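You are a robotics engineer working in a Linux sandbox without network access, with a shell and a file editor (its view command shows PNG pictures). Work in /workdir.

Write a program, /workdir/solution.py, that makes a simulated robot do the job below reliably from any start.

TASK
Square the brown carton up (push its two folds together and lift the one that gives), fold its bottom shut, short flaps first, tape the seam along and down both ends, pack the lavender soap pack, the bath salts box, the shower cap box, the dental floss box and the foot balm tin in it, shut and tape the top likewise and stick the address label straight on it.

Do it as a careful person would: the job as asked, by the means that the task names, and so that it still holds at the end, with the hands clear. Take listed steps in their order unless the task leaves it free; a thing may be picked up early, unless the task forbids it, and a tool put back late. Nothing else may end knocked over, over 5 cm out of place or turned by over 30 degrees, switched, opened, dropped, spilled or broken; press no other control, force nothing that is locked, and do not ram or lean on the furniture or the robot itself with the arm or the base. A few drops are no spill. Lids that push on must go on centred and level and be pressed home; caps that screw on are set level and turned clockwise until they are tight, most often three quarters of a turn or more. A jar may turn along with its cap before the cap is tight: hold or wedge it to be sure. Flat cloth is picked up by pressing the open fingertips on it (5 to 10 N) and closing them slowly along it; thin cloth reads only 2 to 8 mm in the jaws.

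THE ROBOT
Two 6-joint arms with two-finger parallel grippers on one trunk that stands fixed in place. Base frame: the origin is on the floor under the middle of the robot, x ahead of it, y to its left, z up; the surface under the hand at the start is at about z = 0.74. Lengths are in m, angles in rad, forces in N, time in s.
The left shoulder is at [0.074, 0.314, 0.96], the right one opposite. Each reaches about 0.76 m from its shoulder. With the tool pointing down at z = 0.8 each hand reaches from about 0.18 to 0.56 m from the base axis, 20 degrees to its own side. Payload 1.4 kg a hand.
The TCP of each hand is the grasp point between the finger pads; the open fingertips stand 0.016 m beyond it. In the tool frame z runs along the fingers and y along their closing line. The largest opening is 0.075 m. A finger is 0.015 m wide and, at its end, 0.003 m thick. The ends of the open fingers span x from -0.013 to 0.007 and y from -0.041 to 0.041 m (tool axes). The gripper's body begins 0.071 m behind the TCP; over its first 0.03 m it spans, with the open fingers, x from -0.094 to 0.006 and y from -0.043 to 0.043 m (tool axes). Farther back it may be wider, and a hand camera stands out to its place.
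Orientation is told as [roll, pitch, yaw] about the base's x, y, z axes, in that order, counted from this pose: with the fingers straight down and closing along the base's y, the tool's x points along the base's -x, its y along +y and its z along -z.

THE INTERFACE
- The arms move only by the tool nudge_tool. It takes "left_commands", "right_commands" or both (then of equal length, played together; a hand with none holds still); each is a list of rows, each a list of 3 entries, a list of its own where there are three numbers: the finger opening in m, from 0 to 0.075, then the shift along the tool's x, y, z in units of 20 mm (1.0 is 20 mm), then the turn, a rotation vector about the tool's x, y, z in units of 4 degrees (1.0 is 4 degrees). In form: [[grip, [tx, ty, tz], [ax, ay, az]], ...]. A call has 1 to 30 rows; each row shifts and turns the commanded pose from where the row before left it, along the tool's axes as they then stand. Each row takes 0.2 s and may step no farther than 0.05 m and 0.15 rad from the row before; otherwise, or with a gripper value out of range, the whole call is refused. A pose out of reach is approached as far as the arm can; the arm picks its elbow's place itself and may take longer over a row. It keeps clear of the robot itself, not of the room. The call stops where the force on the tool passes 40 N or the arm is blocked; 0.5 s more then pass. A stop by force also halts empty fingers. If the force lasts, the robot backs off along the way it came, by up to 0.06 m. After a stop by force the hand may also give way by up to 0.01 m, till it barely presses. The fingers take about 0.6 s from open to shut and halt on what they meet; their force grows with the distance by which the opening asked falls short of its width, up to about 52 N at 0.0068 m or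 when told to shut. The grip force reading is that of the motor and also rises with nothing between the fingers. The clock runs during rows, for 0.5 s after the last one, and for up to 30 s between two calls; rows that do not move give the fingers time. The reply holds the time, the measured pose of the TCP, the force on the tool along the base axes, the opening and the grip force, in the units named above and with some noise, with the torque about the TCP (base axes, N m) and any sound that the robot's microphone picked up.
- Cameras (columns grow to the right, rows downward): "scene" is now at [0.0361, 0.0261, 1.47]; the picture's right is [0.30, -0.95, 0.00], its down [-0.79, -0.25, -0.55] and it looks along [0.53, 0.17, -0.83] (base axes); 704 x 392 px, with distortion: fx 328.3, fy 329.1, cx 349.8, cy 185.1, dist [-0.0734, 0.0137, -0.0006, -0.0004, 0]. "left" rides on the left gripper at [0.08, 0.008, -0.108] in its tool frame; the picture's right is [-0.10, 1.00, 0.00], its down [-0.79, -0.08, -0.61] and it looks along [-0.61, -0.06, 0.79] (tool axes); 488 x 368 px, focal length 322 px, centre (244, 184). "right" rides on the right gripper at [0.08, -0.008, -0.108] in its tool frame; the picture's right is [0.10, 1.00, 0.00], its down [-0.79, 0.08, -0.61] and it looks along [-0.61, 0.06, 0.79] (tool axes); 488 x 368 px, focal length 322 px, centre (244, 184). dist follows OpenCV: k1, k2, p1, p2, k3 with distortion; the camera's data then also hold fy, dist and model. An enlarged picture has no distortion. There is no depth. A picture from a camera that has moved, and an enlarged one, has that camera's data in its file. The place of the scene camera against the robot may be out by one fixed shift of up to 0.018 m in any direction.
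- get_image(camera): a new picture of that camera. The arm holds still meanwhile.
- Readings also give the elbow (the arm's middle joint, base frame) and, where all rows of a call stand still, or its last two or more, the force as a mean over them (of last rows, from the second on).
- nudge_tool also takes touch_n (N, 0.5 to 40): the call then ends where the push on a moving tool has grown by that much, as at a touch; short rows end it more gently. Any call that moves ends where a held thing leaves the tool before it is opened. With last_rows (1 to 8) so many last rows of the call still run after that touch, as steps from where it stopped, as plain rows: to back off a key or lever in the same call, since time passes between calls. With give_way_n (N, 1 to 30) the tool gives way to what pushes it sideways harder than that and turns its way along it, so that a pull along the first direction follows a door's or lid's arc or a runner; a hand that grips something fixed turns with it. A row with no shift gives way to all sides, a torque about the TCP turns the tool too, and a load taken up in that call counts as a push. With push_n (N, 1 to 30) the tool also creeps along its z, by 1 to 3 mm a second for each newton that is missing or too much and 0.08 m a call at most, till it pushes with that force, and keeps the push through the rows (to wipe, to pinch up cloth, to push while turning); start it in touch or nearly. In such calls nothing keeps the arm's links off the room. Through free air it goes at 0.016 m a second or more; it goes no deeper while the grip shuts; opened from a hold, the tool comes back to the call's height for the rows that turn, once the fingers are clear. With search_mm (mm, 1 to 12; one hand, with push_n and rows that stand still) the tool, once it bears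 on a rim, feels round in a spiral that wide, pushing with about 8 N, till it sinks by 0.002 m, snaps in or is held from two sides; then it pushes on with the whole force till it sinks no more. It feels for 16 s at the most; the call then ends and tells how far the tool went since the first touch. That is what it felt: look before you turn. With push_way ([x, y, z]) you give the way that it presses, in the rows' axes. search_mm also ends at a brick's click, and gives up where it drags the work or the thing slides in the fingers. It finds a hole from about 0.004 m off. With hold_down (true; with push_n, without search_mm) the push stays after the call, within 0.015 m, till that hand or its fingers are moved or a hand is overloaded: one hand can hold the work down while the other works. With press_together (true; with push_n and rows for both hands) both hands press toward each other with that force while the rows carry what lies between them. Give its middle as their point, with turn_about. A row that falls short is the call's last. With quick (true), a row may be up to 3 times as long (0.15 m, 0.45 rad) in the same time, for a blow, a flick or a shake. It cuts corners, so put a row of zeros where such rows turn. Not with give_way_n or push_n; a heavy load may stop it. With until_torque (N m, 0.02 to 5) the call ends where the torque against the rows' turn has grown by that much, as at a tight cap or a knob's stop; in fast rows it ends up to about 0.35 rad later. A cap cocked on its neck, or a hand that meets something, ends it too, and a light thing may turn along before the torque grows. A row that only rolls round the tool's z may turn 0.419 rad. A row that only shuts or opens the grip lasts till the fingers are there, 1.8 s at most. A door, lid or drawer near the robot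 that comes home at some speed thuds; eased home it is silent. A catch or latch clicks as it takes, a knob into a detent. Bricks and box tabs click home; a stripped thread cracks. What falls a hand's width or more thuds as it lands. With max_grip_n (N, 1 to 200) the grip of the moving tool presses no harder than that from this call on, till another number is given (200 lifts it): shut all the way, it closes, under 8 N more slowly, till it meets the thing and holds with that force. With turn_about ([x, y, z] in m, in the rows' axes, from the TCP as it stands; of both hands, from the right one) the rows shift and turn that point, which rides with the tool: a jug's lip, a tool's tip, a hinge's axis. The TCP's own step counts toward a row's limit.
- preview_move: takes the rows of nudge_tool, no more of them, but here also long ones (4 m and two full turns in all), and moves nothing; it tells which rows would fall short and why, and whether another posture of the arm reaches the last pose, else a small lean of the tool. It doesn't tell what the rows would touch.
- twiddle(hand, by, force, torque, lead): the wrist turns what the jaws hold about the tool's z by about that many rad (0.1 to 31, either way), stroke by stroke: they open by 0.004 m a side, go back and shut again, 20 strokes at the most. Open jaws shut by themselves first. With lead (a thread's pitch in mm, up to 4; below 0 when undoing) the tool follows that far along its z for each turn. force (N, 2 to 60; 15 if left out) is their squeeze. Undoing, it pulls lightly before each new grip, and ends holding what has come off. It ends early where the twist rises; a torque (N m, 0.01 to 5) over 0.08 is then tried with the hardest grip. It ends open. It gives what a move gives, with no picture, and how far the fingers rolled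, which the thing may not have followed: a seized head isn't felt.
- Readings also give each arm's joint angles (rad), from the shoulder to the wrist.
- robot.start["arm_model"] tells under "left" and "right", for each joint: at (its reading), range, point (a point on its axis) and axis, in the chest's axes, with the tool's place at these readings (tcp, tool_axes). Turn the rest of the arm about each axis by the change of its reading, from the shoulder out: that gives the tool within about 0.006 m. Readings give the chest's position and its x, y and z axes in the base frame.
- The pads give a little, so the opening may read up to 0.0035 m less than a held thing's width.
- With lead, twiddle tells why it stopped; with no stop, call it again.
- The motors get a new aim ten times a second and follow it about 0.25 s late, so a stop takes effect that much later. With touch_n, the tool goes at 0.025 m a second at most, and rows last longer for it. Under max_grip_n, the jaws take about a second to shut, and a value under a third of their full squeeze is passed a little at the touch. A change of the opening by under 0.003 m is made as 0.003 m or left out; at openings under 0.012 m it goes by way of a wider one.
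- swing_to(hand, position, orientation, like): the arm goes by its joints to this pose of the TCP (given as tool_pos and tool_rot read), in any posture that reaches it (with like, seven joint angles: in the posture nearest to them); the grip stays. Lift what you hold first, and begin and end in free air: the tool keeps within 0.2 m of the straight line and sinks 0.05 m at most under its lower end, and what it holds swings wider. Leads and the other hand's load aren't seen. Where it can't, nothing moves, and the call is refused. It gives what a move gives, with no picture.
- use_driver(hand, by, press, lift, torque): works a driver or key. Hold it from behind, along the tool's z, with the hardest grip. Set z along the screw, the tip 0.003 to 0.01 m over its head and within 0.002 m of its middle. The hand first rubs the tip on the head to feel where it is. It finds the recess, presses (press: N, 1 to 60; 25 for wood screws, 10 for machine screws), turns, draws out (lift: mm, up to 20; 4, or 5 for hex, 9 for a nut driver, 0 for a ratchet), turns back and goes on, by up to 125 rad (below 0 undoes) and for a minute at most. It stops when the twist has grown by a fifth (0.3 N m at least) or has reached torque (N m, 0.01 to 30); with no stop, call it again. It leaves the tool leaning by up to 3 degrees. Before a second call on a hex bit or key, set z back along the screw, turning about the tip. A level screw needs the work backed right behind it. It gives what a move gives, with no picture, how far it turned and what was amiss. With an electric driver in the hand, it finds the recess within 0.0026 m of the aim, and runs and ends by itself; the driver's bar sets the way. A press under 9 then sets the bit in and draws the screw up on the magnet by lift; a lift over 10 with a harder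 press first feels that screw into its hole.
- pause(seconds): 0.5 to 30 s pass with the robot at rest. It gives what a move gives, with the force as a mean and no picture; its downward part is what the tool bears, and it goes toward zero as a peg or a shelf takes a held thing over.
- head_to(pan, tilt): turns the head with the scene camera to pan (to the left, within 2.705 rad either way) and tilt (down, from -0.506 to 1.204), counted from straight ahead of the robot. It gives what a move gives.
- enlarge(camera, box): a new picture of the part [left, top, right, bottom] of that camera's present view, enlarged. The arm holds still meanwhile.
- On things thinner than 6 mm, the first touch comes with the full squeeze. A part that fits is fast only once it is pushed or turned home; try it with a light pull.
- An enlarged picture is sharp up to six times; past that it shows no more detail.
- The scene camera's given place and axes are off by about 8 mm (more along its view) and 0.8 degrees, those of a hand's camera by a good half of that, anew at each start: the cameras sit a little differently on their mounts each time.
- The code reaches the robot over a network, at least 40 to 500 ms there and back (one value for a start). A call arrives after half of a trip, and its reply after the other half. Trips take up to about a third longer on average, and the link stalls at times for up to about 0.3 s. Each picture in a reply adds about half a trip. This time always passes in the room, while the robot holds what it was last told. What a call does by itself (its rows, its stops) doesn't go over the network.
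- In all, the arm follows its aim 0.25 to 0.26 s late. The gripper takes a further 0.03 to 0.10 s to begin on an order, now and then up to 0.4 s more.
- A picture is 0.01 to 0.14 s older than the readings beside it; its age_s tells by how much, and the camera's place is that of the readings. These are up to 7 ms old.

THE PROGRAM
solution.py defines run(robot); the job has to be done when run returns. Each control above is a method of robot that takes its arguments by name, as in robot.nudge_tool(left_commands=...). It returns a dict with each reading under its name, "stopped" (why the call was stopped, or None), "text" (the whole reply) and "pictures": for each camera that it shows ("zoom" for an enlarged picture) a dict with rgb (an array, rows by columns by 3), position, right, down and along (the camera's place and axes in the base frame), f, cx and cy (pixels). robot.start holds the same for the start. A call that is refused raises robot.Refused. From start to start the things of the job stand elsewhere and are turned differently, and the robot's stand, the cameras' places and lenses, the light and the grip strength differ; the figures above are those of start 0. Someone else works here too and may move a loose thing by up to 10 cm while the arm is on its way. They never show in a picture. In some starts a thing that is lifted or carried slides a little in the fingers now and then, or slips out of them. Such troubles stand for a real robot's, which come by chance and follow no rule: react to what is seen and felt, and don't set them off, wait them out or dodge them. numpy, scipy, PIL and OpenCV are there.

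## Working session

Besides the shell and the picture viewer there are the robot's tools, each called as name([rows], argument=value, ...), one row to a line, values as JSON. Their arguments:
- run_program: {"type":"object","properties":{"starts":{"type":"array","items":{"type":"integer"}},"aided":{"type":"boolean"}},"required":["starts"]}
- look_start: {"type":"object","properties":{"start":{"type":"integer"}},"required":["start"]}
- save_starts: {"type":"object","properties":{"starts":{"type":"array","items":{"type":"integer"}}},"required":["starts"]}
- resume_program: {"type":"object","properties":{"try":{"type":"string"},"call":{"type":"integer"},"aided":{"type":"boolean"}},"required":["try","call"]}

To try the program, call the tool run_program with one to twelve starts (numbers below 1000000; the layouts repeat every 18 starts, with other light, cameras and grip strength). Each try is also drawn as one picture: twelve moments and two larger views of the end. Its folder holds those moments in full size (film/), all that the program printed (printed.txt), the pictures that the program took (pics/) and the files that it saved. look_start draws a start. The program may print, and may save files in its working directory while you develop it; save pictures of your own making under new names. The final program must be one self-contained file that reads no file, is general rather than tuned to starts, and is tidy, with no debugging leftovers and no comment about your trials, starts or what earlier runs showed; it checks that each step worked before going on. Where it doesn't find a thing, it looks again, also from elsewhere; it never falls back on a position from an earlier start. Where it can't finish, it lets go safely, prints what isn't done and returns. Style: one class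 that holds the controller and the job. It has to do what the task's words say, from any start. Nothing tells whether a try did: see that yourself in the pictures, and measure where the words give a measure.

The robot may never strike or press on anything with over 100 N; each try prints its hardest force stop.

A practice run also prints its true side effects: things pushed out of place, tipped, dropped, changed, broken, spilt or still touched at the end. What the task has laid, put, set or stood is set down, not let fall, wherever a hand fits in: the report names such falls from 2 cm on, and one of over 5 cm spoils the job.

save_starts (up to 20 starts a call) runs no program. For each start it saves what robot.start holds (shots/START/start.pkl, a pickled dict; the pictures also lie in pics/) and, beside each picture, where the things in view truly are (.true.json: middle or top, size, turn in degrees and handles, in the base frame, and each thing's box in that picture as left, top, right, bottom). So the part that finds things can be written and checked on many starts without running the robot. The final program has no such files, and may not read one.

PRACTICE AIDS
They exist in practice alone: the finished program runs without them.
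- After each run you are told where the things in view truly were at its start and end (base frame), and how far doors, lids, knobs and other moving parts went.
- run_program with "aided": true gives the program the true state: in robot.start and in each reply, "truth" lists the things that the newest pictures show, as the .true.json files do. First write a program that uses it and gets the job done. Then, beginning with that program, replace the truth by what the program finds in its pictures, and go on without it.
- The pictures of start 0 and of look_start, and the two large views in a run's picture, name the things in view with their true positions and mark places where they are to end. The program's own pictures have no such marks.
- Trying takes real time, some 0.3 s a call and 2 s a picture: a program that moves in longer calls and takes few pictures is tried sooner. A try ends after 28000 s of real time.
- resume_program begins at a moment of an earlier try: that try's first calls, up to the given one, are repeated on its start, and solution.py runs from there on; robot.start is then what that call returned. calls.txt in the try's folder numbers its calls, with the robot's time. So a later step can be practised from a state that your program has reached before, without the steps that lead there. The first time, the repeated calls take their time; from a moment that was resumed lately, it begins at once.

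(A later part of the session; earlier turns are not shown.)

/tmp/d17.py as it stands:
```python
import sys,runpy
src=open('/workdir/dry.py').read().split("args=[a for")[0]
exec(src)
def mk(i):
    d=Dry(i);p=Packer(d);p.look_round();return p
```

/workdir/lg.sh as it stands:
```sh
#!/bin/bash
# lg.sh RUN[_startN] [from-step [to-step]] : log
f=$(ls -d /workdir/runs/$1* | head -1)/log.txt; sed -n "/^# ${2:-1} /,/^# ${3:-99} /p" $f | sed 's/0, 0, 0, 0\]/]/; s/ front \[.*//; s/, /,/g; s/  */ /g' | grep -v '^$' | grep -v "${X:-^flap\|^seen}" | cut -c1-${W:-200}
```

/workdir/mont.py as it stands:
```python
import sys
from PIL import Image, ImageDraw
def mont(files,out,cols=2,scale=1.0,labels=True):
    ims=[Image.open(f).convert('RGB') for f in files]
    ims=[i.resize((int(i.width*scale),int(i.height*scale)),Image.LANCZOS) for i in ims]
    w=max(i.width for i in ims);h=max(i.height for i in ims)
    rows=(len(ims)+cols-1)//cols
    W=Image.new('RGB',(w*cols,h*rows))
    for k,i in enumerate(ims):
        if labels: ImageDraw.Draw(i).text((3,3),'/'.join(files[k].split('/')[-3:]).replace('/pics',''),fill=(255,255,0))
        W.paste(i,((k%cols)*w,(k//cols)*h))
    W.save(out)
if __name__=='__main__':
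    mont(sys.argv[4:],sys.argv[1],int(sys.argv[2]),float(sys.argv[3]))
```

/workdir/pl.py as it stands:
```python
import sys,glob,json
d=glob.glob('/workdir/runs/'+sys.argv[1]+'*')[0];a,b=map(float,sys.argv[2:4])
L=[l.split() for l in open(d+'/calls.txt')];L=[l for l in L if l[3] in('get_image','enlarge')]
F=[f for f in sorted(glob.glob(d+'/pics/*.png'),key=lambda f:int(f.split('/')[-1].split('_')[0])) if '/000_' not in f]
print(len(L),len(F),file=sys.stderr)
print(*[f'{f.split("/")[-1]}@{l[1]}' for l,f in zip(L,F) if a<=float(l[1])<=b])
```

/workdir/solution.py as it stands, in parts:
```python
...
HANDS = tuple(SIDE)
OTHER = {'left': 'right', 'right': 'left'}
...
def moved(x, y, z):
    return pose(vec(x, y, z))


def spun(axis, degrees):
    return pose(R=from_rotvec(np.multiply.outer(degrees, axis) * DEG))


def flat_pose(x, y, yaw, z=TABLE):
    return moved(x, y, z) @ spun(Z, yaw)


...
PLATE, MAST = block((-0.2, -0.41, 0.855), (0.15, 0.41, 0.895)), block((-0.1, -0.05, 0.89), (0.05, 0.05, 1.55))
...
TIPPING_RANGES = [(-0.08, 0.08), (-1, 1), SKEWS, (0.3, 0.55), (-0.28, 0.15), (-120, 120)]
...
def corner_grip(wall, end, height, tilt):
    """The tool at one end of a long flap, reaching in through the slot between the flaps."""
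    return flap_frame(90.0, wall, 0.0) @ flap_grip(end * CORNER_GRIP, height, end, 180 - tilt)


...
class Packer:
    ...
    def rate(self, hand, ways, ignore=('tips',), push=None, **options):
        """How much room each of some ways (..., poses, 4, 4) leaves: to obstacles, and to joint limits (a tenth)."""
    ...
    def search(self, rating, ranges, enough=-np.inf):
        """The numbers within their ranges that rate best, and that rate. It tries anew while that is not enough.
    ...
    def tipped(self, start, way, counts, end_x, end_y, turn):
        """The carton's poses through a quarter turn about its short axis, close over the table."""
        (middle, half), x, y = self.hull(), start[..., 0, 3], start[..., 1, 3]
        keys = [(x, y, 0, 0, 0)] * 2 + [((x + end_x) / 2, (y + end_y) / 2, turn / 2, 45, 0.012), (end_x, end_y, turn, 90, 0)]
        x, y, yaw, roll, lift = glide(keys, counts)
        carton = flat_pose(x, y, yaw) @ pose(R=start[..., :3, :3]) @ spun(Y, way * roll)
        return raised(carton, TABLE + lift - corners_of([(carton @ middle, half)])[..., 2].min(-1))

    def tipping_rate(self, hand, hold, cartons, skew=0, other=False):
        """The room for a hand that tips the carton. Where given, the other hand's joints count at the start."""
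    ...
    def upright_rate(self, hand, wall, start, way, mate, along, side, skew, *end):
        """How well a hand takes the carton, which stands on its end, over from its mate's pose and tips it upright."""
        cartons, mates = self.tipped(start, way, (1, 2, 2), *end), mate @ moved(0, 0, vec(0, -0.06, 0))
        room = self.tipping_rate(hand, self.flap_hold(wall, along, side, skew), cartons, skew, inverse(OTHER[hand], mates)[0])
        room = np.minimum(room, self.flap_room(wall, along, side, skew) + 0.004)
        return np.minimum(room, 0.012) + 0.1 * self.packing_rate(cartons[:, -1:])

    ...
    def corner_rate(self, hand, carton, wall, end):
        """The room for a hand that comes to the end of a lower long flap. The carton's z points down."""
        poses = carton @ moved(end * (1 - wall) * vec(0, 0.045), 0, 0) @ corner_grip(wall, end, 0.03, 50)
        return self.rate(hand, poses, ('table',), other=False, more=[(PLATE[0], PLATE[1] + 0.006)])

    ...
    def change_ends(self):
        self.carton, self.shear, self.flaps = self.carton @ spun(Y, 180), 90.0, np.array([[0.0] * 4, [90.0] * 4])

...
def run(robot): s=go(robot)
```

```bash
cd /workdir && cat src/f_tape.py
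```

```text
    # ---------------------------------------------------------------- carrying things

    def take(self, hand, name, grasp, opening):
        """Comes down on a thing that lies on the table, grips it and lifts it."""
        self.travel(hand, lifted(self.things[name] @ grasp, HOVER), opening)
        if not self.still_there(name, hand):
            raise Trouble(f'the {name} has been moved')
        goal = self.things[name] @ grasp
        self.follow(hand, lifted(goal, HOVER * vec(1, 0.8, 0.6, 0.4, 0.22, 0.1, 0.03, 0)))
        self.grip(hand, 0, max_grip_n=GOODS_GRIP if name in GOODS else 200)
        self.carried[hand] = name, grasp, max(self.state[hand + '_grip_width'], 0.017)
        self.check_grip(hand)
        self.homes.setdefault(name, self.things[name])
        del self.room[name]
        self.held[hand] = balls_of(grasp, self.sizes.get(name))
        self.load[hand] = np.r_[Z, 0, 0, 0] if name in GOODS else np.r_[3.4 * Z, apply(inv(grasp), (0.02, 0, 0.028))]
        self.move(hand, raised(goal, 0.08), 0.015)
        self.check_grip(hand)

    def holding(self, hand):
        name, _, width = self.carried[hand]
        return width - (0.012 if name in GOODS else 0.002) < self.state[hand + '_grip_width'] < (0.072 if name in GOODS else 0.026)

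    def check_grip(self, hand):
        if not self.holding(hand):
            raise Trouble(f'the {self.carried[hand][0]} is not between the fingers')

    def release(self, hand, opening):
        self.grip(hand, opening)
        self.carried[hand] = self.held[hand] = self.load[hand] = None

    def lay(self, hand, spot):
        """Sets what the hand carries down on the table."""
        name, grasp, _ = self.carried[hand]
        self.travel(hand, raised(spot @ grasp, 0.05))
        self.move(hand, raised(spot @ grasp, 0.002), 0.01)
        self.load[hand] = None
        self.move(hand, spot @ grasp)
        self.check_grip(hand)
        self.release(hand, min(self.state[hand + '_grip_width'] + 0.038, OPEN))
        self.put(name, spot)
        self.move(hand, raised(spot @ grasp, 0.08))

    # ---------------------------------------------------------------- the tape gun

    def carrying_rate(self, spot, along, tilt):
        ways = joined(*(around(T @ carrying(along, tilt)) for T in (self.things['gun'], spot)))
        room = self.rate('right', ways, ('tips', 'gun'), opening=0.06, other=False)
        return np.minimum(room, 0.018) - (0.1 * np.abs(along + 0.062) + 1e-4 * np.abs(tilt - 20))[:, 0]

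    def move_gun(self, spot):
        """Takes the gun to another place on the table and makes sure that it lies there."""
        choice, rate = self.search(lambda *choice: self.carrying_rate(spot, *choice), CARRYING_RANGES)
        print('!carry', np.round(choice, 3), r1([rate]))
        self.take('right', 'gun', carrying(*choice), 0.06)
        self.lay('right', spot)
        self.park('right')
        change = inv(spot) @ self.find('gun')
        if np.linalg.norm(place(change)) > 0.025 or abs(yaw_of(change)) > 12:
            raise Trouble('the tape gun does not lie where it should')

    def taking_rate(self, spot):
        return self.rate('right', around(spot @ TAPING), ('tips', 'gun'), opening=0.06, other=False)

    def turning_place(self):
        """A free place where the gun can be laid down with the one grasp and taken with the other."""
        carton, = placed(self.carton, [self.hull()])

        def rating(x, y, yaw, *choice):
            spot = flat_pose(x, y, yaw)
            points = apply(spot, GUN_BALLS[:, :3])
            gaps = np.min([self.free_space(points, ('gun',)), self.on_table(points).min((-1, -2)),
                           block_distance(carton, points).min((-1, -2))], 0)
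            room = np.minimum(self.taking_rate(spot), gaps - 0.02)
            return np.minimum(room, 0.018) + self.carrying_rate(spot, *choice) - 0.05 * points[..., 1].max((-1, -2))

        choice, rate = self.search(rating, [(0.25, 0.65), (-0.7, -0.25), (-130, 130)] + CARRYING_RANGES, 0.05)
        print('!park', np.round(choice, 3), r1([rate]))
        return flat_pose(*choice[:3])

    def taping_poses(self, carton, press_x, press_tilt, hold_x, azimuth, tilt, spin):
        """The seam, and where the left hand first presses the flaps shut and later holds the carton down."""
        seam = seam_of(carton)
        return seam, pressing(seam, press_x, 0, 0, press_tilt), pressing(seam, hold_x, 0.052, azimuth, tilt, spin)

    def taping_rate(self, shunned, carton, first, second, change_x, third, fourth, last, *left):
        seam, press, hold = self.taping_poses(carton, *left)
        box = [block((-0.1135, -0.0785, -0.2), (0.1135, 0.0785, 0), seam)]
        keys = [(0.15, -TAIL, first)] * 2 + [(ROLLED, 0.02, first), (0.105, 0.012, second), (change_x, 0.012, third),
                                             (-0.1135, 0.012, fourth), (-ROLLED, -LAST_TAIL, last),
                                             (-ROLLED - 0.015, -LAST_TAIL, CUTTING)]
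        gun = gun_at(seam, *glide(keys, (1, 1, 1, 2, 3, 1, 2))) @ TAPING
        presses, holds = raised(press, vec(0, 0.08)), joined(hold, lifted(hold))
        options = dict(ignore=('gun',), opening=HANDLE_WIDTH, held=balls_of(TAPING))
        holding = inverse('left', holds)[0]
        room = np.min([self.rate('left', joined(presses, holds), ('tips', 'gun'), -SHUTTING * Z, opening=0.05,
                                 other=False, more=box),
                       self.rate('right', gun[:, :5], other=inverse('left', press)[0], **options),
                       self.rate('right', gun[:, 4:5], other=holding[:, 1:], **options),
                       self.rate('right', gun[:, 4:], other=holding[:, :1], **options),
                       self.rate('right', gun[:, 7:9], push=roller_push(seam, vec(-2, ALONG_WALL), vec(-ALONG_TOP, -2)), other=False,
                                 **options)], 0)
        along = vec(0, -6, -3, 0, 0, 0, 0, -2, 6, 6, 0)
        pushes = roller_push(seam, along, vec(0, 0, -6, -8, -8, -8, -8, -8, -2, 0, 0))
        for left_pose, force, part in ((press, SHUTTING, slice(5)), (hold, HOLD_DOWN, slice(4, None))):
            gap = commanded_gap(left_pose, counter_push(seam, along[part], force), gun[:, part], pushes[..., part, :])
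            room = np.minimum(room, gap - 0.018)
        if not self.packed:
            corners = [self.corner_rate('right', carton @ spun(Y, 180), wall, end) for wall in (FRONT, BACK) for end in (-1, 1)]
            room = np.minimum(room, np.max(corners, 0) + 0.004)
        awkward = 0.2 * np.maximum(0.43 - carton[..., 0, 3], 0) + 5e-4 * np.maximum(np.abs(wrap(yaw_of(carton) + 47, 180)) - 18, 0)
        for other in shunned:
            away = np.linalg.norm(place(carton - other), axis=-1) + 0.005 * np.abs(wrap(yaw_of(carton) - yaw_of(other), 180))
            awkward = awkward + 0.2 * np.maximum(0.1 - away, 0)
        return np.minimum(room, 0.016) - (awkward + 3e-5 * (left[1] + left[4] + np.abs(first - 92))
                                          + 1e-5 * (np.abs(first - second) + np.abs(second - third)))[:, 0]

    def roller(self, seam):
        return apply(inv(seam) @ self.tool('right') @ inv(TAPING), ROLLER)

    def roll(self, seam, point, pitch, push, steered):
        """Takes the roller on to a point in the seam's frame with a push, which the left hand helps the carton to bear.

        The roller is steered across the seam and in the given further ways.
        """
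        start, goal = self.rolling[:7], np.r_[point, push, pitch]
        stages = int(np.ceil(max(*np.abs(goal - start) / np.r_[[0.012] * 3, [1.5] * 3, 7], 1)))
        gains = 0.4 * Y + 0.6 * np.abs(steered)
        for stage in range(1, stages + 1):
            miss = np.clip(self.rolling[:3] - self.roller(seam), -0.012, 0.012)
            trim = self.rolling[7:] * np.where(gains + (np.abs(push) < 2), 1, 0.75) + gains * miss
            aim = np.r_[start + (goal - start) * stage / stages, np.clip(trim, -TRIMS, TRIMS)]
            values, self.rolling = np.linspace(self.rolling, aim, 4)[1:], aim
            poses = gun_at(seam @ pose(values[:, :3] + values[:, 7:]), 0, 0, values[:, 6]) @ TAPING
            steps = {'right': self.steps('right', poses, 0, roller_push(seam, values[:, 3], values[:, 5]))}
            if self.bearing:
                steps['left'] = self.steps('left', [self.aimed('left')] * 3, push=counter_push(seam, values[:, 3], self.bearing))
            self.play(steps)
            self.sounds += [(sound, *self.roller(seam)[::2]) for sound in ('rip', 'snap') if sound in self.state['text']]
            self.rollrep(seam)

    def roller_offset(self, seam):
        """How far the roller lies beside the seam. The left hand's camera sees both between its fingers."""
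        picture, shares = self.hand_picture('left'), np.linspace(0, 1, 40) ** 1.5
        _, saturation, brightness = colours(picture['rgb'])

        def pixels(near, far):
            return project(picture, apply(seam, vec(-0.08 + 0.19 * shares, near + (far - near) * shares, 0)))

        def darkness(*ends):
            left, middle, right = (sample(brightness, pixels(*ends) + (gap, 0)) for gap in (-4, 0, 4))
            return np.clip(np.minimum(left, right) - middle, 0, 0.25).mean(-1)

        nears, fars = (part.reshape(-1, 1) for part in np.meshgrid(np.arange(-0.008, 0.008, 0.0005), np.arange(-0.02, 0.02, 0.0005)))
        best = darkness(nears, fars).argmax()
        card = np.median([sample(saturation, pixels(nears[best, None], fars[best]) + (gap, 0)) for gap in (-8, 8)])
        across = np.arange(-0.07, 0.04, 0.001)
        band = project(picture, apply(seam, vec(0.138, fars[best] + across, np.linspace(0.002, 0.016, 10)[:, None])))
        edges = np.correlate((sample(saturation, band) > 1.6 * card).mean(0), np.repeat([-1, 1], 10) / 10, 'same')
        offset = across[10 + edges[10:-10].argmax()] + TAPE_WIDTH / 2
        print('!offset', r1([offset, nears[best, 0], fars[best, 0]]), r1([darkness(nears[best, None], fars[best])[0], edges[10:-10].max()], 100))
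        return offset if darkness(nears[best, None], fars[best]) > 0.05 and edges[10:-10].max() > 0.25 else 0.0

    def line_up(self, seam, pitch):
        """Brings the roller to the seam's far end. Gives the line that the hand follows to keep it on the seam."""
        self.travel('right', gun_at(seam, 0.15, 0, pitch) @ TAPING)
        self.scene_picture()
        self.rolling, self.sounds, shift = np.r_[0.15, 0, 0, 0, 0, 0, pitch, 0, 0, 0], [], 0.0
        for _ in range(3):
            self.check_grip('right')
            self.roll(seam, (0.15, -shift, 0), pitch, 0 * X, X + Z)
            error = self.roller_offset(seam) - self.roller(seam)[1]
            change, shift = error - shift, error
            if abs(shift) > 0.018 + 0.005 * self.failures:
                raise Trouble('the tape gun has shifted in the fingers')
            if abs(change) < 0.006:
                break
        self.rolling[1] += shift
        return seam @ moved(0, -shift, 0)

    def steer_from(self, point):
        """Takes a point as the one to which the roller is steered, without changing the command."""
        self.rolling[7:] += self.rolling[:3] - point
        self.rolling[:3] = point

    def roll_up(self, seam, pitch):
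        """Rolls gently up the end wall till the roller sinks in at its edge, and lifts it over so that it cannot jump."""
        level = self.roller(seam)[0]
        for _ in range(16):
            x, _, z = self.roller(seam)
            if x < level - 0.003:
                self.steer_from(vec(x, 0, z))
                break
            self.roll(seam, self.rolling[:3] + 0.003 * Z, pitch, -GENTLY * X, Z)
        else:
            raise Trouble('the tape gun does not get up the wall')
        if x > level - 0.018:
            self.rolling[7] = 0
            self.roll(seam, (x, 0, z), pitch, 0 * X, Z)
            for x in (x, level - 0.019, level - 0.019):
                self.roll(seam, (x, 0, z + 0.008), pitch, 0 * X, X + Z)
        self.roll(seam, (x, 0, ROLLER_RADIUS), pitch, -ALONG_TOP * Z, X)

    def roll_down(self, seam, pitch):
        """Rolls gently along the top till the roller has dropped round its end."""
        level = self.roller(seam)[2]
        for _ in range(20):
            sunk = level - self.roller(seam)[2]
            if sunk > 0.018:
                return self.steer_from(vec(-ROLLED, 0, level - sunk))
            step = -0.004 * X if sunk < 0.005 else vec(-0.002, 0, -0.003)
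            self.roll(seam, self.rolling[:3] + step, pitch, 1.2 * X * (sunk > 0.011) - GENTLY * Z, X * (sunk < 0.005))
        raise Trouble('the tape gun does not get round the corner')

    def flap_left_open(self):
        """Tells whether the left hand's camera sees card where a long flap would be if it stood upright."""
        picture = self.hand_picture('left')
        beside = picture['clear'] * (cv2.dilate(silhouette(picture, self.panels()), np.ones((31, 31))) == 0)
        areas = [beside * (silhouette(picture, [flap]) > 0) for flap in placed(self.carton, carton_panels(90.0)[4:8:2])]
        print('!open', [(int(area.sum()), round(100 * (picture['card'] * area).sum() / (area.sum() + 500))) for area in areas])
        return any((picture['card'] * area).sum() > 0.27 * (area.sum() + 500) for area in areas)

    def press_shut(self, left):
        """Presses both long flaps down, each with one fingertip of the left hand, and keeps them so."""
        for _ in range(3):
            self.travel('left', raised(self.taping_poses(self.carton, *left)[1], 0.08), OPEN)
            self.glance('left')
            press, rest = self.taping_poses(self.carton, *left)[1], self.flaps[UPPER, ::2].copy()
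            if rest.min() < LEAST_CREASE:
                break
            hover = pose(0.048 * Z - self.carton[:3, 1] * FLAP / 2 * np.diff(np.sin(rest * DEG))) @ press
            self.move('left', hover, 0.01)
            self.play({'left': [self.steps('left', [between(hover, press, k)], OPEN - 0.041 * k,
                                           -Z * min(SHUTTING, 2 + 26 * k))[0] for k in np.linspace(0, 1, 14)]})
            self.flaps[UPPER, ::2] = 90
            share, = self.survey([self.scene_picture(place(self.carton), 0.22)], (0.008, 0.008, 0), (0, 0, 3))
            self.rep('shut',0)
            shut = share > 0.7 and self.state['left_grip_width'] < 0.0365 and (rest.min() > 48 or not self.flap_left_open())
            self.flaps[UPPER, ::2] = rest.clip(52)
            if shut:
                return
            print('?press', share)
            self.follow('left', raised(self.aimed('left'), np.linspace(0, 0.09, 12)))
            self.look_over(8)
        raise Trouble('the long flaps do not go down together')

    def tape(self):
        """Shuts the long flaps and runs one strip of tape up the one end, along the seam and down the other."""
        for wall in (FRONT, BACK):
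            if self.flaps[UPPER, wall] < LEAST_CREASE + 2:
                self.crease(wall)
        if self.taking_rate(self.things['gun']) < 0:
            self.move_gun(self.turning_place())
        shunned = []
        while True:
            first, second, change_x, third, fourth, last, *left = self.arrange(partial(self.taping_rate, shunned), TAPING_RANGES, 0.005)
            if self.packed or len(shunned) > 2 or self.can_turn():
                break
            shunned.append(self.carton)
        self.park('left')
        self.take('right', 'gun', TAPING, 0.06)
        self.press_shut(left)
        seam, _, hold = self.taping_poses(self.carton, *left)
        seam = self.line_up(seam, first)
        try:
            self.bearing = SHUTTING
            self.run_tape(seam, hold, second, change_x, third, fourth, last)
        finally:
            self.lift_gun(seam)
            self.bearing = 0
        self.ease_off('left')
        self.park('left')
        self.lay('right', self.things['gun'])
        self.look_over()
        if not (self.is_shut() and self.taped()):
            raise Trouble('the tape does not cover the seam')

    def taped(self):
        """Tells whether the tape was heard to run unbroken, and the whole seam is more deeply coloured than bare card."""
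        seam = seam_of(self.carton)
        picture = self.scene_picture(place(seam), 0.16)
        points = vec(np.linspace(-0.1, 0.1, 21)[:, None], vec(-0.01, 0.01, -0.05, 0.05), 0)
        saturation = sample(colours(picture['rgb'])[1], project(picture, apply(seam, points)))
        print('!taped', r1(saturation[:, :2].min(1) / np.median(saturation[:, 2:]), 10))
        print('!tail', r1(sample(colours(picture['rgb'])[1], project(picture, apply(seam, vec(-.1135, vec(0, .05), -np.arange(.01, .08, .01)[:, None])))).T / np.median(saturation[:, 2:]), 10))
        tails = {np.sign(x) for sound, x, z in self.sounds if sound == 'rip' and z < -0.03}
        return ((saturation[:, :2] > 1.3 * np.median(saturation[:, 2:])).all() and len(tails) == 2
                and not any(sound == 'snap' and z > -0.03 for sound, x, z in self.sounds))

    def run_tape(self, seam, hold, second, change_x, third, fourth, last):
        first, top, end = self.rolling[6], ROLLER_RADIUS * Z, vec(-ROLLED, 0, -LAST_TAIL)
        self.roll(seam, (0.145, 0, -TAIL), first, 0 * X, X + Z)
        self.roll(seam, (ROLLED + 0.002, 0, -TAIL), first, 0 * X, X + Z)
        self.roll(seam, (ROLLED, 0, -TAIL), first, -ALONG_WALL * X, Z)
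        self.roll(seam, (ROLLED, 0, -0.018), first, -ALONG_WALL * X, Z)
        if not self.sounds:
            raise Trouble('the tape does not take on the wall')
        self.roll(seam, (ROLLED, 0, -0.012), first, -GENTLY * X, Z)
        self.roll_up(seam, first)
        self.roll(seam, top + 0.08 * X, second, -ALONG_TOP * Z, X)
        self.roll(seam, top + change_x * X, third, -ALONG_TOP * Z, X)
        self.flaps[UPPER, ::2], self.bearing = 90, 0
        self.ease_off('left')
        self.travel('left', lifted(hold), HOLD_OPENING)
        self.press_on('left', hold)
        self.bearing = HOLD_DOWN
        self.rep('hold',0)
        self.roll(seam, top - 0.08 * X, fourth, -ALONG_TOP * Z, X)
        self.roll(seam, top - 0.094 * X, fourth, -GENTLY * Z, X)
        self.roll_down(seam, fourth)
        self.roll(seam, self.rolling[:3] - 0.012 * Z, fourth, ALONG_WALL * X, Z)
        self.roll(seam, end, last, ALONG_WALL * X, Z)
        for pitch in np.arange(last + 6, CUTTING, 5):
            self.roll(seam, end, pitch, ALONG_WALL * X, Z)
            if 'snap' in self.state['text']:
                break
        self.rep('cut',0)

    def lift_gun(self, seam):
        """Takes the roller off the carton, from wherever it has got to."""
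        if not self.holding('right'):
            return
        (x, _, z), pitch = self.rolling[:3], self.rolling[6]
        self.roll(seam, (x, 0, z), pitch, 0 * X, Z)
        self.roll(seam, (x + 0.024 * np.sign(x), 0, z) if z < 0.008 else (x, 0, z + 0.02), pitch, 0 * X, Z)
        self.move('right', raised(self.aimed('right'), min(0.05 - z, 0.1)), 0.012)
```

```bash
cd /workdir && W=200 X='^seen\|^\[ \|^!ripple' ./lg.sh 120_start79 | sed -n '/^# 16/,$p' | head -50; sed -n '/^def carrying/,/^$/p;/^def around/,/^$/p;/^def gun_at/,/^$/p;/^def balls_of/,/^$/p' src/a_head.py; grep -n 'CARRYING_RANGES\|^TAPING\|^HANDLE\|GUN_BALLS\|GUN_BLOCKS\|^ROLLER' src/a_head.py; sed -n '/    def travel/,/^$/p;/    def plan(/,/^$/p;/    def rows_for/,/^$/p;/    def demand/,/^$/p' src/b_motion.py
```

```text
# 16 taping the top t=1237 cpu=191
!here [ 94.8 66.775 0.038 90. 30.937 30.604 -0.055 22.421 -0.082 19.501 54.882 106.906] [-70]
!there [ 0.428 -0.182 -55.954 90.365 91.88 0.017 76.078 35.599 36.899 -0.069 44.334 -0.082 -57.465 51.763 149.231] [8]
!drag 1 [5] right 2 [ -0.08 1. -26. ] [428,-182,-56] [0]
!glance right [-1,-2,0] [] [3,107]
flap l[-471,-164,209]F[0,0,0]w23.6 r[83,41,85]F[1,-1,1]w2.8 BTF=44.7 C[369,-44,792]y93t90 FTF=45.3 
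!survey [426,-177,792] [-57,89] [42,82,44,87,90,90,90,90] [100]
!survey [426,-177,792] [-57,89] [42,82,45,87,90,90,90,90] [100]
!here [ 91.677 83.415 0.05 86.168 31.736 37.913 -0.054 27.978 -0.082 -52.758 54.2 134.475] [11]
found gun r [346,-422,26] [-5,-1,0] 22
!glance left [1,-3,-2] [1,0,-2,0] [16,102]
!survey [427,-176,792] [-57,89] [90,88,90,87,90,90,90,90] [95]
shut l[-66,-2,48]F[-2,0,17]w35.0 r[171,-240,33]F[0,1,-2]w21.8 C[370,-218,792]y123t90 
!open [(9029,0),(16579,5)]
? step 16 the arm was stopped: stopped in row 30 (right hand): the held thing left the tool; the commanded pose is now the measured one tape:2386 line_up:2288 travel:973 play:789
~ [2,1,-2,2,4,1]~~ [0,0,0,1,2,1]!survey [427,-177,792] [-57,89] [51,88,53,87,90,90,90,90] [100]
!survey [427,-177,792] [-57,89] [51,88,53,87,90,90,90,90] [99]
~ [1,0,0,1,-1,3]!here [ 90.56 77.988 0.027 81.256 29.545 36.396 -0.066 30.397 -0.08 -54.892 52.756 128.582] [12]
MOVED blue tape gun [23,-30,0,-5,0] travel:973 take:2127 tape:2383
?still gun False 1
found gun s [599,-526,-171] 60
? step 16 the gun has been moved tape:2383 take:2129
!survey [427,-177,792] [-57,89] [51,88,53,87,90,90,90,90] [99]
!survey [427,-177,792] [-57,89] [51,88,53,87,90,90,90,90] [100]
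!park [ 0.449 -0.493 -130. -0.055 10. ] [-119]
!carry [-0.055 10. ] [-155]
? step 16 the right hand cannot reach that far tape:2375 move_gun:2177 take:2127 travel:956
!survey [427,-177,792] [-57,89] [51,88,53,87,90,90,90,90] [99]
!survey [427,-177,792] [-57,89] [51,88,53,87,90,90,90,90] [100]
!park [ 0.405 -0.494 -130. -0.055 10. ] [-119]
!carry [-0.055 10. ] [-155]
? step 16 the right hand cannot reach that far tape:2375 move_gun:2177 take:2127 travel:956
def around(grasp):
    """The poses from which a hand comes to a grasp, and to which it lifts what it has taken."""
    return joined(lifted(grasp, HOVER), raised(grasp, vec(0, 0.04, 0.08)))

def carrying(along, tilt):
    """A grasp for moving the gun on the table, with the camera over the handle."""
    return moved(along, HANDLE_Y, 0.007) @ leaning(0, tilt)

def gun_at(seam, x, z, pitch):
    """The gun with its roller's axis at x, z in the seam's plane and its head pitched down."""
    return seam @ moved(x, 0, z) @ spun(Y, pitch) @ spun(X, 90) @ pose(-ROLLER)

def balls_of(grasp, size=None):
    """Balls, in tool axes, that fill the gun or a thing of a size."""
    balls = GUN_BALLS if size is None else vec(vec(-0.2, 0.2) * size[0], 0, size[2] / 2, 0.03)
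    return np.column_stack([apply(inv(grasp), balls[:, :3]), balls[:, 3]])

387:ROLLER, ROLLER_RADIUS = vec(0.1415, -0.0505, 0.031), 0.012
388:HANDLE_Y, HANDLE_WIDTH, TAPE_WIDTH = -0.0178, 0.022, 0.048
389:GUN_BLOCKS = [block((-.1535, -.029, 0), (-.03, -.007, .047)), block((-.018, -.046, 0), (.09, .062, .058)),
391:GUN_BALLS = np.array([(x, HANDLE_Y, .029, .02) for x in (-.138, -.11, -.08, -.05)]
396:TAPING = moved(-0.036, HANDLE_Y, 0.007) @ leaning(0, 15, 180)
397:CARRYING_RANGES = [(-0.09, -0.055), (10, 45)]
402:TAPING_RANGES = [(85, 105), (65, 100), (-0.01, 0.05), (60, 90), (22, 38), (22, 38),
472:    balls = GUN_BALLS if size is None else vec(vec(-0.2, 0.2) * size[0], 0, size[2] / 2, 0.03)
554:SHAPES = {'gun': GUN_BLOCKS, 'label': FEEDER}
    def rows_for(self, hand, steps):
        """Rows for steps of (joint angles, opening, force to push with), with friction and load fed forward."""
        rows = []
        for q, opening, push in steps:
            change = q - self.aim[hand]
            self.lead[hand] = np.clip(self.lead[hand] + 6 * change, -FRICTION_LEAD, FRICTION_LEAD)
            bend = bend_for(hand, q, push) + bend_for(hand, q, self.load[hand])
            motors = q - self.joint_error(hand) + self.lead[hand] + bend
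            goal = forward(hand, np.clip(motors, Q_MIN + 0.01, Q_MAX - 0.01))
            parts = []
            for T in line(self.command[hand], goal, 0.049, 0.148):
                step = inv(self.command[hand]) @ T
                parts.append([float(np.clip(opening, 0, OPEN)), (step[:3, 3] / 0.02).tolist(),
                              (rotvec(step[:3, :3]) / (4 * DEG)).tolist()])
                self.command[hand] = T
            rows.append(parts)
            self.aim[hand], self.opening[hand] = q, opening
        return rows

    def demand(self, rate, purpose):
        if rate < -0.006 - 0.001 * self.failures:
            raise Trouble(f'there is no room to {purpose}')

    def plan(self, hand, start, goal, ignore=(), gap=0.025):
        """A way through joint space that keeps clear of everything (two trees grown toward each other)."""
        ends = np.array([start, goal])
        end_gaps = np.minimum(self.clearance(hand, ends, ignore), gap) - 0.002

    def travel(self, hand, goal, opening=None, ignore=(), pace=1.0):
        """Takes the hand to a pose through free air."""
        q, margin = inverse(hand, goal)
        if margin < -0.1:
            raise Trouble(f'the {hand} hand cannot reach that far')
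        q, opening = np.clip(q, Q_MIN + 0.02, Q_MAX - 0.02), self.opening[hand] if opening is None else opening
        self.trim(hand, np.zeros(6))
        for _ in range(3):
            self.opening[hand] = max(opening, self.opening[hand])
            self.room['carton'] = self.panels()
            try:
                out, back = self.way_out(hand, self.aim[hand], ignore), self.way_out(hand, q, ignore)
                way = out[:-1] + self.plan(hand, out[-1], back[-1], ignore) + back[-2::-1]
            finally:
                del self.room['carton']
            fine = np.vstack([np.linspace(a, b, 40) for a, b in zip(way, way[1:])])
            _, _, tcp, R = chain(hand, fine)
            rows = np.r_[0, np.cumsum(np.maximum(np.linalg.norm(np.diff(tcp, axis=0), axis=1) / 0.04,
                                                 np.linalg.norm(np.diff(R, axis=0), axis=(1, 2)) / 0.18))] / pace
            marks = rows[-1] - np.r_[np.linspace(rows[-1], 1, int(rows[-1]) + 1)[1:], 0.4, 0.1, 0]
            path = np.column_stack([np.interp(marks, rows, column) for column in fine.T])
            self.play({hand: [(one, opening, None) for one in path]})
            miss = np.abs((self.joints(hand) - q) / FRICTION_LEAD).max()
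            print('~', r1((self.joints(hand) - q) / FRICTION_LEAD, 1), end='') if miss > 2.5 else 0
            if miss < 9:
                if miss > 3.5:
                    with suppress(self.robot.Refused):
                        self.synchronise(hand)
                    print('~~', r1((self.joints(hand) - q) / FRICTION_LEAD, 1), end='')
                return
            print('?desync', hand, r1(self.joints(hand) - q))
            self.restart(hand)
            self.synchronise(hand)
        raise Trouble(f'the {hand} arm does not follow its command')
```

```bash
cd /workdir && cat > /tmp/t1.py <<'E'
import os;os.environ['SOL']='/workdir/solution.py'
exec(open('/tmp/d17.py').read())
import pickle,io,contextlib,sys
def load(run,tag):
    p=mk(int(run.split('start')[1])%18);d=pickle.load(open(f'/workdir/runs/{run}/{tag}.pkl','rb'));d.pop('overview',0);p.__dict__.update(d);return p
E
cat > /tmp/t2.py <<'E'
exec(open('/tmp/t1.py').read())
p=load('120_start69','s7');p.change_ends();z=p.carton[2,3]
def best(hand,wall,end,next_wall):
    self=p
    def rating(height, tilt, *choice):
        hold, way = corner_grip(wall, end, height, tilt), end * (1 - wall)
        cartons = self.tipped(self.carton, way, (1, 2, 2), *choice[:3])
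        entry = self.carton @ moved(0.045 * way, 0, 0) @ hold
        return np.min([self.tipping_rate(hand, hold, cartons) + 0.004, self.rate(hand, entry, other=False, more=[(PLATE[0], PLATE[1] + 0.006)]),
                       self.upright_rate(OTHER[hand], next_wall, cartons[:, -1:], way, cartons[:, -1:] @ hold, *choice[3:])], 0)
    return self.search(rating, [(0.022, 0.033), (46, 58)] + TIPPING_RANGES[3:] + TIPPING_RANGES, 0.004)[1]
yaws=[int(a) for a in sys.argv[1:]]
for yaw in yaws:
  for x in (.44,.48,.52):
    for y in (-.16,-.09,-.02):
        p.carton=flat_pose(x,y,yaw,z)@spun(Y,180);o=[]
        for hand in HANDS:
          for wall in (0,2):
            for end in (-1,1):
                if p.corner_rate(hand,p.carton,wall,end)>-.015: o.append((hand[0],wall,end,round(1e3*max(best(hand,wall,end,w) for w in (0,2)))))
        sys.stdout.write(f'{yaw} {x} {y} {o}\n');sys.stdout.flush()
E
(OMP_NUM_THREADS=1 timeout 550 python3 /tmp/t2.py 145 165 > /tmp/o1.txt 2>&1 &  OMP_NUM_THREADS=1 timeout 550 python3 /tmp/t2.py 125 100 > /tmp/o2.txt 2>&1; wait); cat /tmp/o1.txt /tmp/o2.txt
```

```text
145 0.44 -0.16 [('r', 0, -1, -36)]
145 0.44 -0.09 [('r', 0, -1, -37)]
145 0.44 -0.02 []
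145 0.48 -0.16 [('r', 0, -1, -25), ('r', 2, 1, 1)]
145 0.48 -0.09 [('r', 0, -1, -23), ('r', 2, 1, 1)]
145 0.48 -0.02 [('r', 2, 1, 1)]
145 0.52 -0.16 [('r', 0, -1, -26), ('r', 2, 1, 6)]
145 0.52 -0.09 [('r', 0, -1, -19), ('r', 2, 1, 6)]
145 0.52 -0.02 [('r', 2, 1, 6)]
165 0.44 -0.16 []
165 0.44 -0.09 []
165 0.44 -0.02 []
165 0.48 -0.16 [('r', 0, -1, -30)]
165 0.48 -0.09 [('r', 0, -1, -28)]
165 0.48 -0.02 [('r', 0, -1, -30)]
165 0.52 -0.16 [('r', 0, -1, -24)]
165 0.52 -0.09 [('r', 0, -1, -19)]
165 0.52 -0.02 [('r', 0, -1, -23), ('r', 2, 1, 2)]
125 0.44 -0.16 [('r', 2, 1, 4)]
125 0.44 -0.09 [('r', 2, 1, 6)]
125 0.44 -0.02 []
125 0.48 -0.16 [('r', 2, 1, 6)]
125 0.48 -0.09 [('r', 2, 1, 6)]
125 0.48 -0.02 []
125 0.52 -0.16 [('r', 2, 1, 6)]
125 0.52 -0.09 [('r', 2, 1, 6)]
125 0.52 -0.02 []
100 0.44 -0.16 []
100 0.44 -0.09 []
100 0.44 -0.02 [('r', 2, -1, -38)]
100 0.48 -0.16 []
100 0.48 -0.09 [('l', 0, -1, -63)]
100 0.48 -0.02 [('l', 2, 1, -45)]
100 0.52 -0.16 []
100 0.52 -0.09 [('l', 0, -1, -63)]
100 0.52 -0.02 [('l', 0, -1, -58), ('l', 2, 1, -44)]
```

```bash
cd /workdir && for d in runs/120_start* runs/117_start*; do echo -n "${d#runs/} "; sed -n '/^# 6/,/^# 7/p' $d/log.txt | grep '^!survey' | tail -1 | cut -c9-40 | tr '\n' ' '; grep -m1 '^!end' $d/log.txt | tr -s ' '; done; sed -n '/    def rate/,/^$/p;/    def clearance/,/^$/p;/    def search/,/^$/p' src/b_motion.py
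```

```text
120_start67 [441, -212, 866] [145, 87] [90,  !end [5] right 0 -1 [ 0.03 48.5 0.38 -0.22 -46.4 -0.05 -0.49 -22.69 0.41 -0.1 -71.8 ]
120_start69 [502, -56, 866] [145, 88] [90, 9 !end [6] right 2 1 [ 0.03 49.07 0.47 -0.11 -59.34 -0.06 -0.34 -24.65 0.45 0.1 -15.21]
120_start70 [471, -178, 866] [140, 87] [90,  !end [6] right 0 -1 [ 0.03 49.08 0.33 -0.28 -56.72 -0.05 -0.47 -22.33 0.39 -0.09 -48.16]
120_start71 [398, -257, 866] [133, 87] [90,  !end [6] right 0 -1 [ 0.03 49.07 0.35 -0.15 -50.74 -0.01 -0.67 -21.18 0.35 -0.12 -71.29]
120_start72 [482, -109, 866] [146, 87] [90,  !end [6] right 0 -1 [ 0.03 49.07 0.38 -0.25 -51.03 0.04 -0.42 -8.62 0.43 0.01 -48.22]
120_start74 [459, -9, 866] [158, 87] [90, 94 !end [6] right 0 -1 [ 0.03 49.06 0.32 -0.16 -44.88 0.05 0.9 -26. 0.36 0.15 -62.26]
120_start75 [470, -72, 866] [152, 87] [90, 9 !end [4] right 0 -1 [ 0.03 48.65 0.4 -0.24 -54.74 -0.02 -1. -22.53 0.48 0.04 -51.18]
120_start77 [447, -211, 866] [140, 87] [90,  !end [6] right 0 -1 [ 0.03 49.07 0.35 -0.21 -49.13 -0.01 -0.4 -15.48 0.39 -0.09 -63.26]
120_start79 [458, -79, 866] [147, 87] [90, 9 !end [6] right 0 -1 [ 0.03 49.06 0.3 -0.23 -58.01 0.04 -0.9 -21.83 0.38 0.02 -42.05]
120_start80 120_start81 [436, -203, 866] [129, 87] [90,  !end [6] right 0 -1 [ 0.03 49.06 0.4 -0.26 -38.59 0. 0.91 -0.17 0.35 -0.05 113.12]
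120_start82 [430, -163, 866] [149, 87] [90,  !end [5] right 0 -1 [ 0.03 48.62 0.3 -0.18 -87.81 -0.01 0.31 53.08 0.42 -0.09 -41.32]
117_start13 [442, -197, 866] [148, 87] [90,  !end [5] right 0 -1 [ 0.03 48.77 0.39 -0.16 -50.65 0.01 -0.42 -10.2 0.38 -0.1 -60.45]
117_start14 [437, -205, 866] [147, 87] [90,  !end [6] right 0 -1 [ 0.03 49.09 0.36 -0.26 -58.42 -0.01 -0.96 -11.56 0.41 -0.06 -57.06]
117_start37 [430, -220, 866] [143, 87] [90,  !end [6] right 0 -1 [ 0.03 49.11 0.36 -0.17 -56.54 -0.01 -0.82 -16.76 0.39 -0.1 -56.35]
117_start41 [442, -157, 866] [154, 87] [90,  !end [6] right 0 -1 [ 0.03 49.06 0.35 -0.21 -73.64 -0.03 -0.26 -23.87 0.42 -0.06 -44.27]
117_start46 [424, -158, 866] [148, 87] [90,  !end [6] right 0 -1 [ 0.03 49.35 0.35 -0.18 -54.84 -0.04 -0.82 -14.01 0.39 -0.13 -68.92]
117_start53 117_start57 [467, -72, 866] [149, 87] [90, 9 !end [5] right 0 -1 [ 0.03 48.78 0.37 -0.28 -63. -0.04 -0.61 -21.79 0.47 0.05 -39.92]
117_start58 [434, -164, 866] [143, 87] [90,  !end [4] right 0 -1 [ 0.03 48.77 0.4 -0.21 -47.12 -0.07 -0.23 -25.36 0.42 -0.1 -59.85]
117_start6 117_start62 [429, -185, 866] [144, 87] [51,  117_start65 [438, -187, 866] [148, 87] [90,  !end [6] right 0 -1 [ 0.03 49.06 0.35 -0.2 -63.88 -0.03 -0.54 -21.37 0.37 -0.02 -45.78]
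117_start66 [470, -137, 866] [152, 87] [90,  !end [6] right 0 -1 [ 0.03 49.08 0.33 -0.28 -89.72 -0.04 0.34 37.96 0.43 -0.02 -16.21]
    def clearance(self, hand, q, ignore=(), opening=None, other=True, more=(), held=None):
        """Least distance of the arm at joint angles (..., 6) from the room, from more blocks and from the other arm."""
        shape = self.opening[hand] if opening is None else opening, self.held[hand] if held is None else held
        centres, radii = arm_balls(hand, q, *shape)
        centres, least = centres.astype(np.float32), np.full(centres.shape[:-2], 1.0)
        if 'tips' in ignore:
            centres, radii = np.delete(centres, FINGERTIPS, -2), np.delete(radii, FINGERTIPS)
        for name, blocks in {**self.room, 'more': more}.items():
            first = 4 if name == 'robot' else 0
            for obstacle in () if name in ignore else blocks:
                least = np.minimum(least, (block_distance(obstacle, centres[..., first:, :]) - radii[first:]).min(-1))
        guards = apply(forward(hand, q - self.errors[hand][:6]), GUARDS[:, :3])
        for obstacle in GUARDED:
            least = np.minimum(least, (block_distance(obstacle, guards) - GUARDS[:, 3]).min(-1))
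        least = np.minimum(least, ball_gap(centres[..., 16:, :], radii[16:], centres[..., :10, :], radii[:10]) + 0.01)
        if other is not False:
            mate = OTHER[hand]
            other = self.aim[mate] if other is True else other
            truly = ball_gap(centres, radii, *arm_balls(mate, other, self.opening[mate], self.held[mate]))
            as_read = ball_gap(*arm_balls(hand, q - self.errors[hand][:6], shape[0]),
                               *arm_balls(mate, other - self.errors[mate][:6], self.opening[mate]))
            least = np.minimum(least, np.minimum(truly, as_read + 0.002) - 0.01)
        return least

    def rate(self, hand, ways, ignore=('tips',), push=None, **options):
        """How much room each of some ways (..., poses, 4, 4) leaves: to obstacles, and to joint limits (a tenth)."""
        q, margin = inverse(hand, ways)
        room = np.minimum(margin / 10, self.clearance(hand, q, ignore, **options))
        if push is not None:
            q = q + bend_for(hand, q, push)
            limits = np.minimum(q - Q_MIN, Q_MAX - q).min(-1) / 10
            options.update(more=(), held=np.empty((0, 4)))
            room = np.minimum(np.minimum(room, limits), self.clearance(hand, q, set(self.room) - {'robot'}, **options))
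        return room.min(-1)

    def search(self, rating, ranges, enough=-np.inf):
        """The numbers within their ranges that rate best, and that rate. It tries anew while that is not enough.

        def rated(trials):
            nonlocal best, best_rate
            numbers = low + trials.reshape(-1, len(low)) * (high - low)
            rates = rating(*numbers.T[..., None])
            if rates.max() > best_rate:
                best, best_rate = numbers[rates.argmax()], rates.max()
            return rates.reshape(trials.shape[:-1])
```

```bash
cd /workdir && ls runs/120_start79 runs/120_start79/film | head -40; ls runs/120_start79/pics/*.png | tail -22 | tr '\n' ' '; grep -n 'held thing left' runs/1*/log.txt | cut -c1-260; sed -n '/    def still_there/,/^$/p;/    def find(/,/^$/p;/    def locate/,/^$/p' src/c_finding.py
```

```text
runs/120_start79:
calls.txt
film
film.png
log.txt
pics
printed.txt
s1.pkl
s10.pkl
s11.pkl
s12.pkl
s13.pkl
s14.pkl
s15.pkl
s16.pkl
s2.pkl
s3.pkl
s4.pkl
s5.pkl
s6.pkl
s7.pkl
s8.pkl
s9.pkl
solution.py

runs/120_start79/film:
00_0s.png
01_32s.png
02_81s.png
03_125s.png
04_190s.png
05_275s.png
06_494s.png
07_687s.png
08_854s.png
09_1010s.png
10_1259s.png
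11_1440s.png
runs/120_start79/pics/640_zoom.png runs/120_start79/pics/641_zoom.png runs/120_start79/pics/642_zoom.png runs/120_start79/pics/643_zoom.png runs/120_start79/pics/644_zoom.png runs/120_start79/pics/646_right.png runs/120_start79/pics/649_right.png runs/120_start79/pics/654_left.png runs/120_start79/pics/656_left.png runs/120_start79/pics/660_left.png runs/120_start79/pics/663_left.png runs/120_start79/pics/668_right.png runs/120_start79/pics/671_right.png runs/120_start79/pics/675_right.png runs/120_start79/pics/678_zoom.png runs/120_start79/pics/679_zoom.png runs/120_start79/pics/680_zoom.png runs/120_start79/pics/681_zoom.png runs/120_start79/pics/684_zoom.png runs/120_start79/pics/685_zoom.png runs/120_start79/pics/688_zoom.png runs/120_start79/pics/689_zoom.png runs/110_start2/log.txt:188:? step 8 the arm was stopped: stopped in row 6 (left hand): the held thing left the tool; the commanded pose is now the measured one pack:2398 take:2066 move:786 follow:779
runs/110_start36/log.txt:323:? step 12 the arm was stopped: stopped in row 5 (left hand): the held thing left the tool; the commanded pose is now the measured one pack:2401 travel:938 play:769
runs/110_start37/log.txt:44:? step 2 the arm was stopped: stopped in row 7 (right hand): the held thing left the tool; the commanded pose is now the measured one square_up:1601 follow:779 play:769
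runs/110_start37/log.txt:57:? step 2 the arm was stopped: stopped in row 8 (right hand): the held thing left the tool; the commanded pose is now the measured one square_up:1601 follow:779 play:769
runs/110_start46/log.txt:140:? step 6 the arm was stopped: stopped in row 5 (right hand): the held thing left the tool; the commanded pose is now the measured one tape:2240 travel:938 play:769
runs/110_start53/log.txt:295:? step 8 the arm was stopped: stopped in row 6 (left hand): the held thing left the tool; the commanded pose is now the measured one pack:2398 take:2066 move:786 follow:779
runs/110_start53/log.txt:528:? step 16 the arm was stopped: stopped in row 6 (right hand): the held thing left the tool; the commanded pose is now the measured one tape:2237 take:2066 move:786 follow:779
runs/117_start13/log.txt:200:? step 8 the arm was stopped: stopped in row 6 (left hand): the held thing left the tool; the commanded pose is now the measured one pack:2532 take:2116 move:805 follow:798
runs/117_start46/log.txt:294:? step 9 the arm was stopped: stopped in row 6 (left hand): the held thing left the tool; the commanded pose is now the measured one pack:2532 take:2116 move:805 follow:798
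runs/117_start53/log.txt:105:? step 2 the arm was stopped: stopped in row 3 (right hand): the held thing left the tool; the commanded pose is now the measured one square_up:1628 raise_flap:1490 follow:798 play:788
runs/120_start79/log.txt:417:? step 16 the arm was stopped: stopped in row 30 (right hand): the held thing left the tool; the commanded pose is now the measured one tape:2386 line_up:2288 travel:973 play:789
    def locate(self, name, picture, shape=None):
        """The pose of a thing on the table, or None. Goods that have been gripped may have fallen onto another face."""
        if name not in GOODS:
            misfit, T = self.match(name, picture, LOOKS[name][3] if shape is None else shape)
        else:
            sizes = [self.sizes[name]] + [GOODS[name][k] for k in ([0, 1, 2], [0, 2, 1], [1, 2, 0]) if name in self.homes]
            fits = [self.match(name, picture, hull_of(name, size)) for size in sizes]
            best = np.argmin([misfit * (1.4 if k else 1) for k, (misfit, _) in enumerate(fits)])
            misfit, T = fits[best]
            if misfit < 0.06:
                self.sizes[name] = sizes[best]
            if best: print('?face', name, r1(sizes[best]), r1([f[0] for f in fits]))
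        self.misfit = misfit
        return T if misfit < 0.06 else None

    def find(self, name):
        """The pose of a thing on the table, from new pictures."""
        for picture in self.views(name):
            T = self.locate(name, picture)
            if T is not None:
                self.put(name, T)
                self.dfound(name, picture)
                return T
        raise Trouble(f'the {name} is nowhere to be seen')

    def still_there(self, name, hand):
        """Takes a close look from the hand that is about to take a thing, and tells whether it lies as expected.
```

```bash
cd /workdir && python3 mont.py v/a.png 2 1.0 runs/120_start79/film/10_1259s.png runs/120_start79/film/11_1440s.png runs/120_start79/pics/644_zoom.png runs/120_start79/pics/678_zoom.png; python3 pl.py 120_start79 1290 1440; sed -n '/    def still_there/,/^    def look_round/p;/    def views/,/^$/p' src/c_finding.py; sed -n '385,398p' src/a_head.py; sed -n '/^def leaning/,/^$/p' src/a_head.py
```

```text
623_left.png@1294.8 626_zoom.png@1300.8 627_left.png@1301.2 629_zoom.png@1309.0 639_zoom.png@1326.2 640_zoom.png@1327.1 641_zoom.png@1327.4 642_zoom.png@1327.8 643_zoom.png@1328.1 644_zoom.png@1328.4 646_right.png@1334.9 649_right.png@1345.8 654_left.png@1359.8 656_left.png@1363.7 660_left.png@1376.5 663_left.png@1387.8 668_right.png@1399.8 671_right.png@1409.9 675_right.png@1423.5 678_zoom.png@1429.7 679_zoom.png@1430.0 680_zoom.png@1430.3 681_zoom.png@1430.6 684_zoom.png@1433.5 685_zoom.png@1435.4 688_zoom.png@1437.9 689_zoom.png@1439.8
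    def views(self, name):
        """Pictures in which to look for a thing: where it was, then all over the table, then from the hands."""
        spots = apply(self.table, vec(-0.08, vec(-0.2, 0.2, -0.6), 0))
        if name in self.things:
            yield self.scene_picture(place(self.things[name]), 0.24 if name in ('carton', 'gun') else 0.15)
            spots = np.vstack([place(self.things[name]), spots])
        self.park(*HANDS)
        for spot in spots:
            yield self.scene_picture(spot, 0.28)
        for spot in spots:
            hand = 'left' if spot[1] > 0 else 'right'
            for q in self.viewpoints(hand, spot, 2):
                self.travel(hand, forward(hand, q))
                yield self.hand_picture(hand)
            self.park(hand)

    def still_there(self, name, hand):
        """Takes a close look from the hand that is about to take a thing, and tells whether it lies as expected.

        Where that look does not show one of the goods well, the hand makes way for the scene camera and comes back.
        """
        part, offset = ('handle', moved(-0.088, HANDLE_Y, 0)) if name == 'gun' else (name, np.eye(4))
        before, size, hover = self.things[name] @ offset, self.sizes.get(name, Y), self.aimed(hand)

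        def accepted(T, leeway):
            if T is None or self.sizes.get(name, Y) is not size:
                return False
            turn = wrap(yaw_of(T) - yaw_of(before), 1 if size[0] == size[1] else 90 if 0 < size[0] - size[1] < 0.006 else 180)
            if np.linalg.norm(place(T) - place(before)) > leeway or abs(turn) > 12:
                return False
            self.put(name, flat_pose(*T[:2, 3], yaw_of(before) + turn) @ inv(offset))
            return True

        picture = self.hand_picture(hand)
        if accepted(close := self.locate(part, picture), 0.03):
            self.dfound(name, picture)
            return True
        print('?still', name, close is not None and r1(place(close) - place(before)), self.misfit)
        self.park(hand)
        if accepted(self.find(name) @ offset, 0.008) and close is None and name in GOODS:
            self.travel(hand, hover)
            return True
        return False

    def find_room(self):
        table, rate = self.fit_room(self.scene_picture())
        print('!room', r1(table[:2, 3]), r1([yaw_of(table), rate * 100], 1))
        if rate > 0.55:
            self.table, self.room['furniture'] = table, placed(table, FURNITURE)
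        return rate > 0.55

    def look_round(self):
# Tape gun, lying on its side: x along the handle toward the head, z up from the table.
ROLL, ROLL_RADIUS = vec(0.036, 0.008, 0.031), 0.054
ROLLER, ROLLER_RADIUS = vec(0.1415, -0.0505, 0.031), 0.012
HANDLE_Y, HANDLE_WIDTH, TAPE_WIDTH = -0.0178, 0.022, 0.048
GUN_BLOCKS = [block((-.1535, -.029, 0), (-.03, -.007, .047)), block((-.018, -.046, 0), (.09, .062, .058)),
              block((.09, -.0625, 0), (.1535, -.015, .058))]
GUN_BALLS = np.array([(x, HANDLE_Y, .029, .02) for x in (-.138, -.11, -.08, -.05)]
                     + [(.036 + .04 * np.cos(a), .008 + .04 * np.sin(a), z, .018)
                        for a in np.arange(10) * np.pi / 5 for z in (.014, .044)]
                     + [(x, y, z, .014) for x, y in ((.1415, -.0505), (.11, -.036)) for z in (.012, .031, .048)])
# To tape with the gun, the hand takes it with the camera over the roll.
TAPING = moved(-0.036, HANDLE_Y, 0.007) @ leaning(0, 15, 180)
CARRYING_RANGES = [(-0.09, -0.055), (10, 45)]

def leaning(azimuth, tilt, spin=0):
    """A tool pose with the fingertips at the origin, leaning from straight down toward an azimuth."""
    return spun(Z, azimuth) @ spun(-Y, tilt) @ pose(R=DOWN) @ spun(-Z, spin) @ moved(0, 0, -TIP)
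137 137
```

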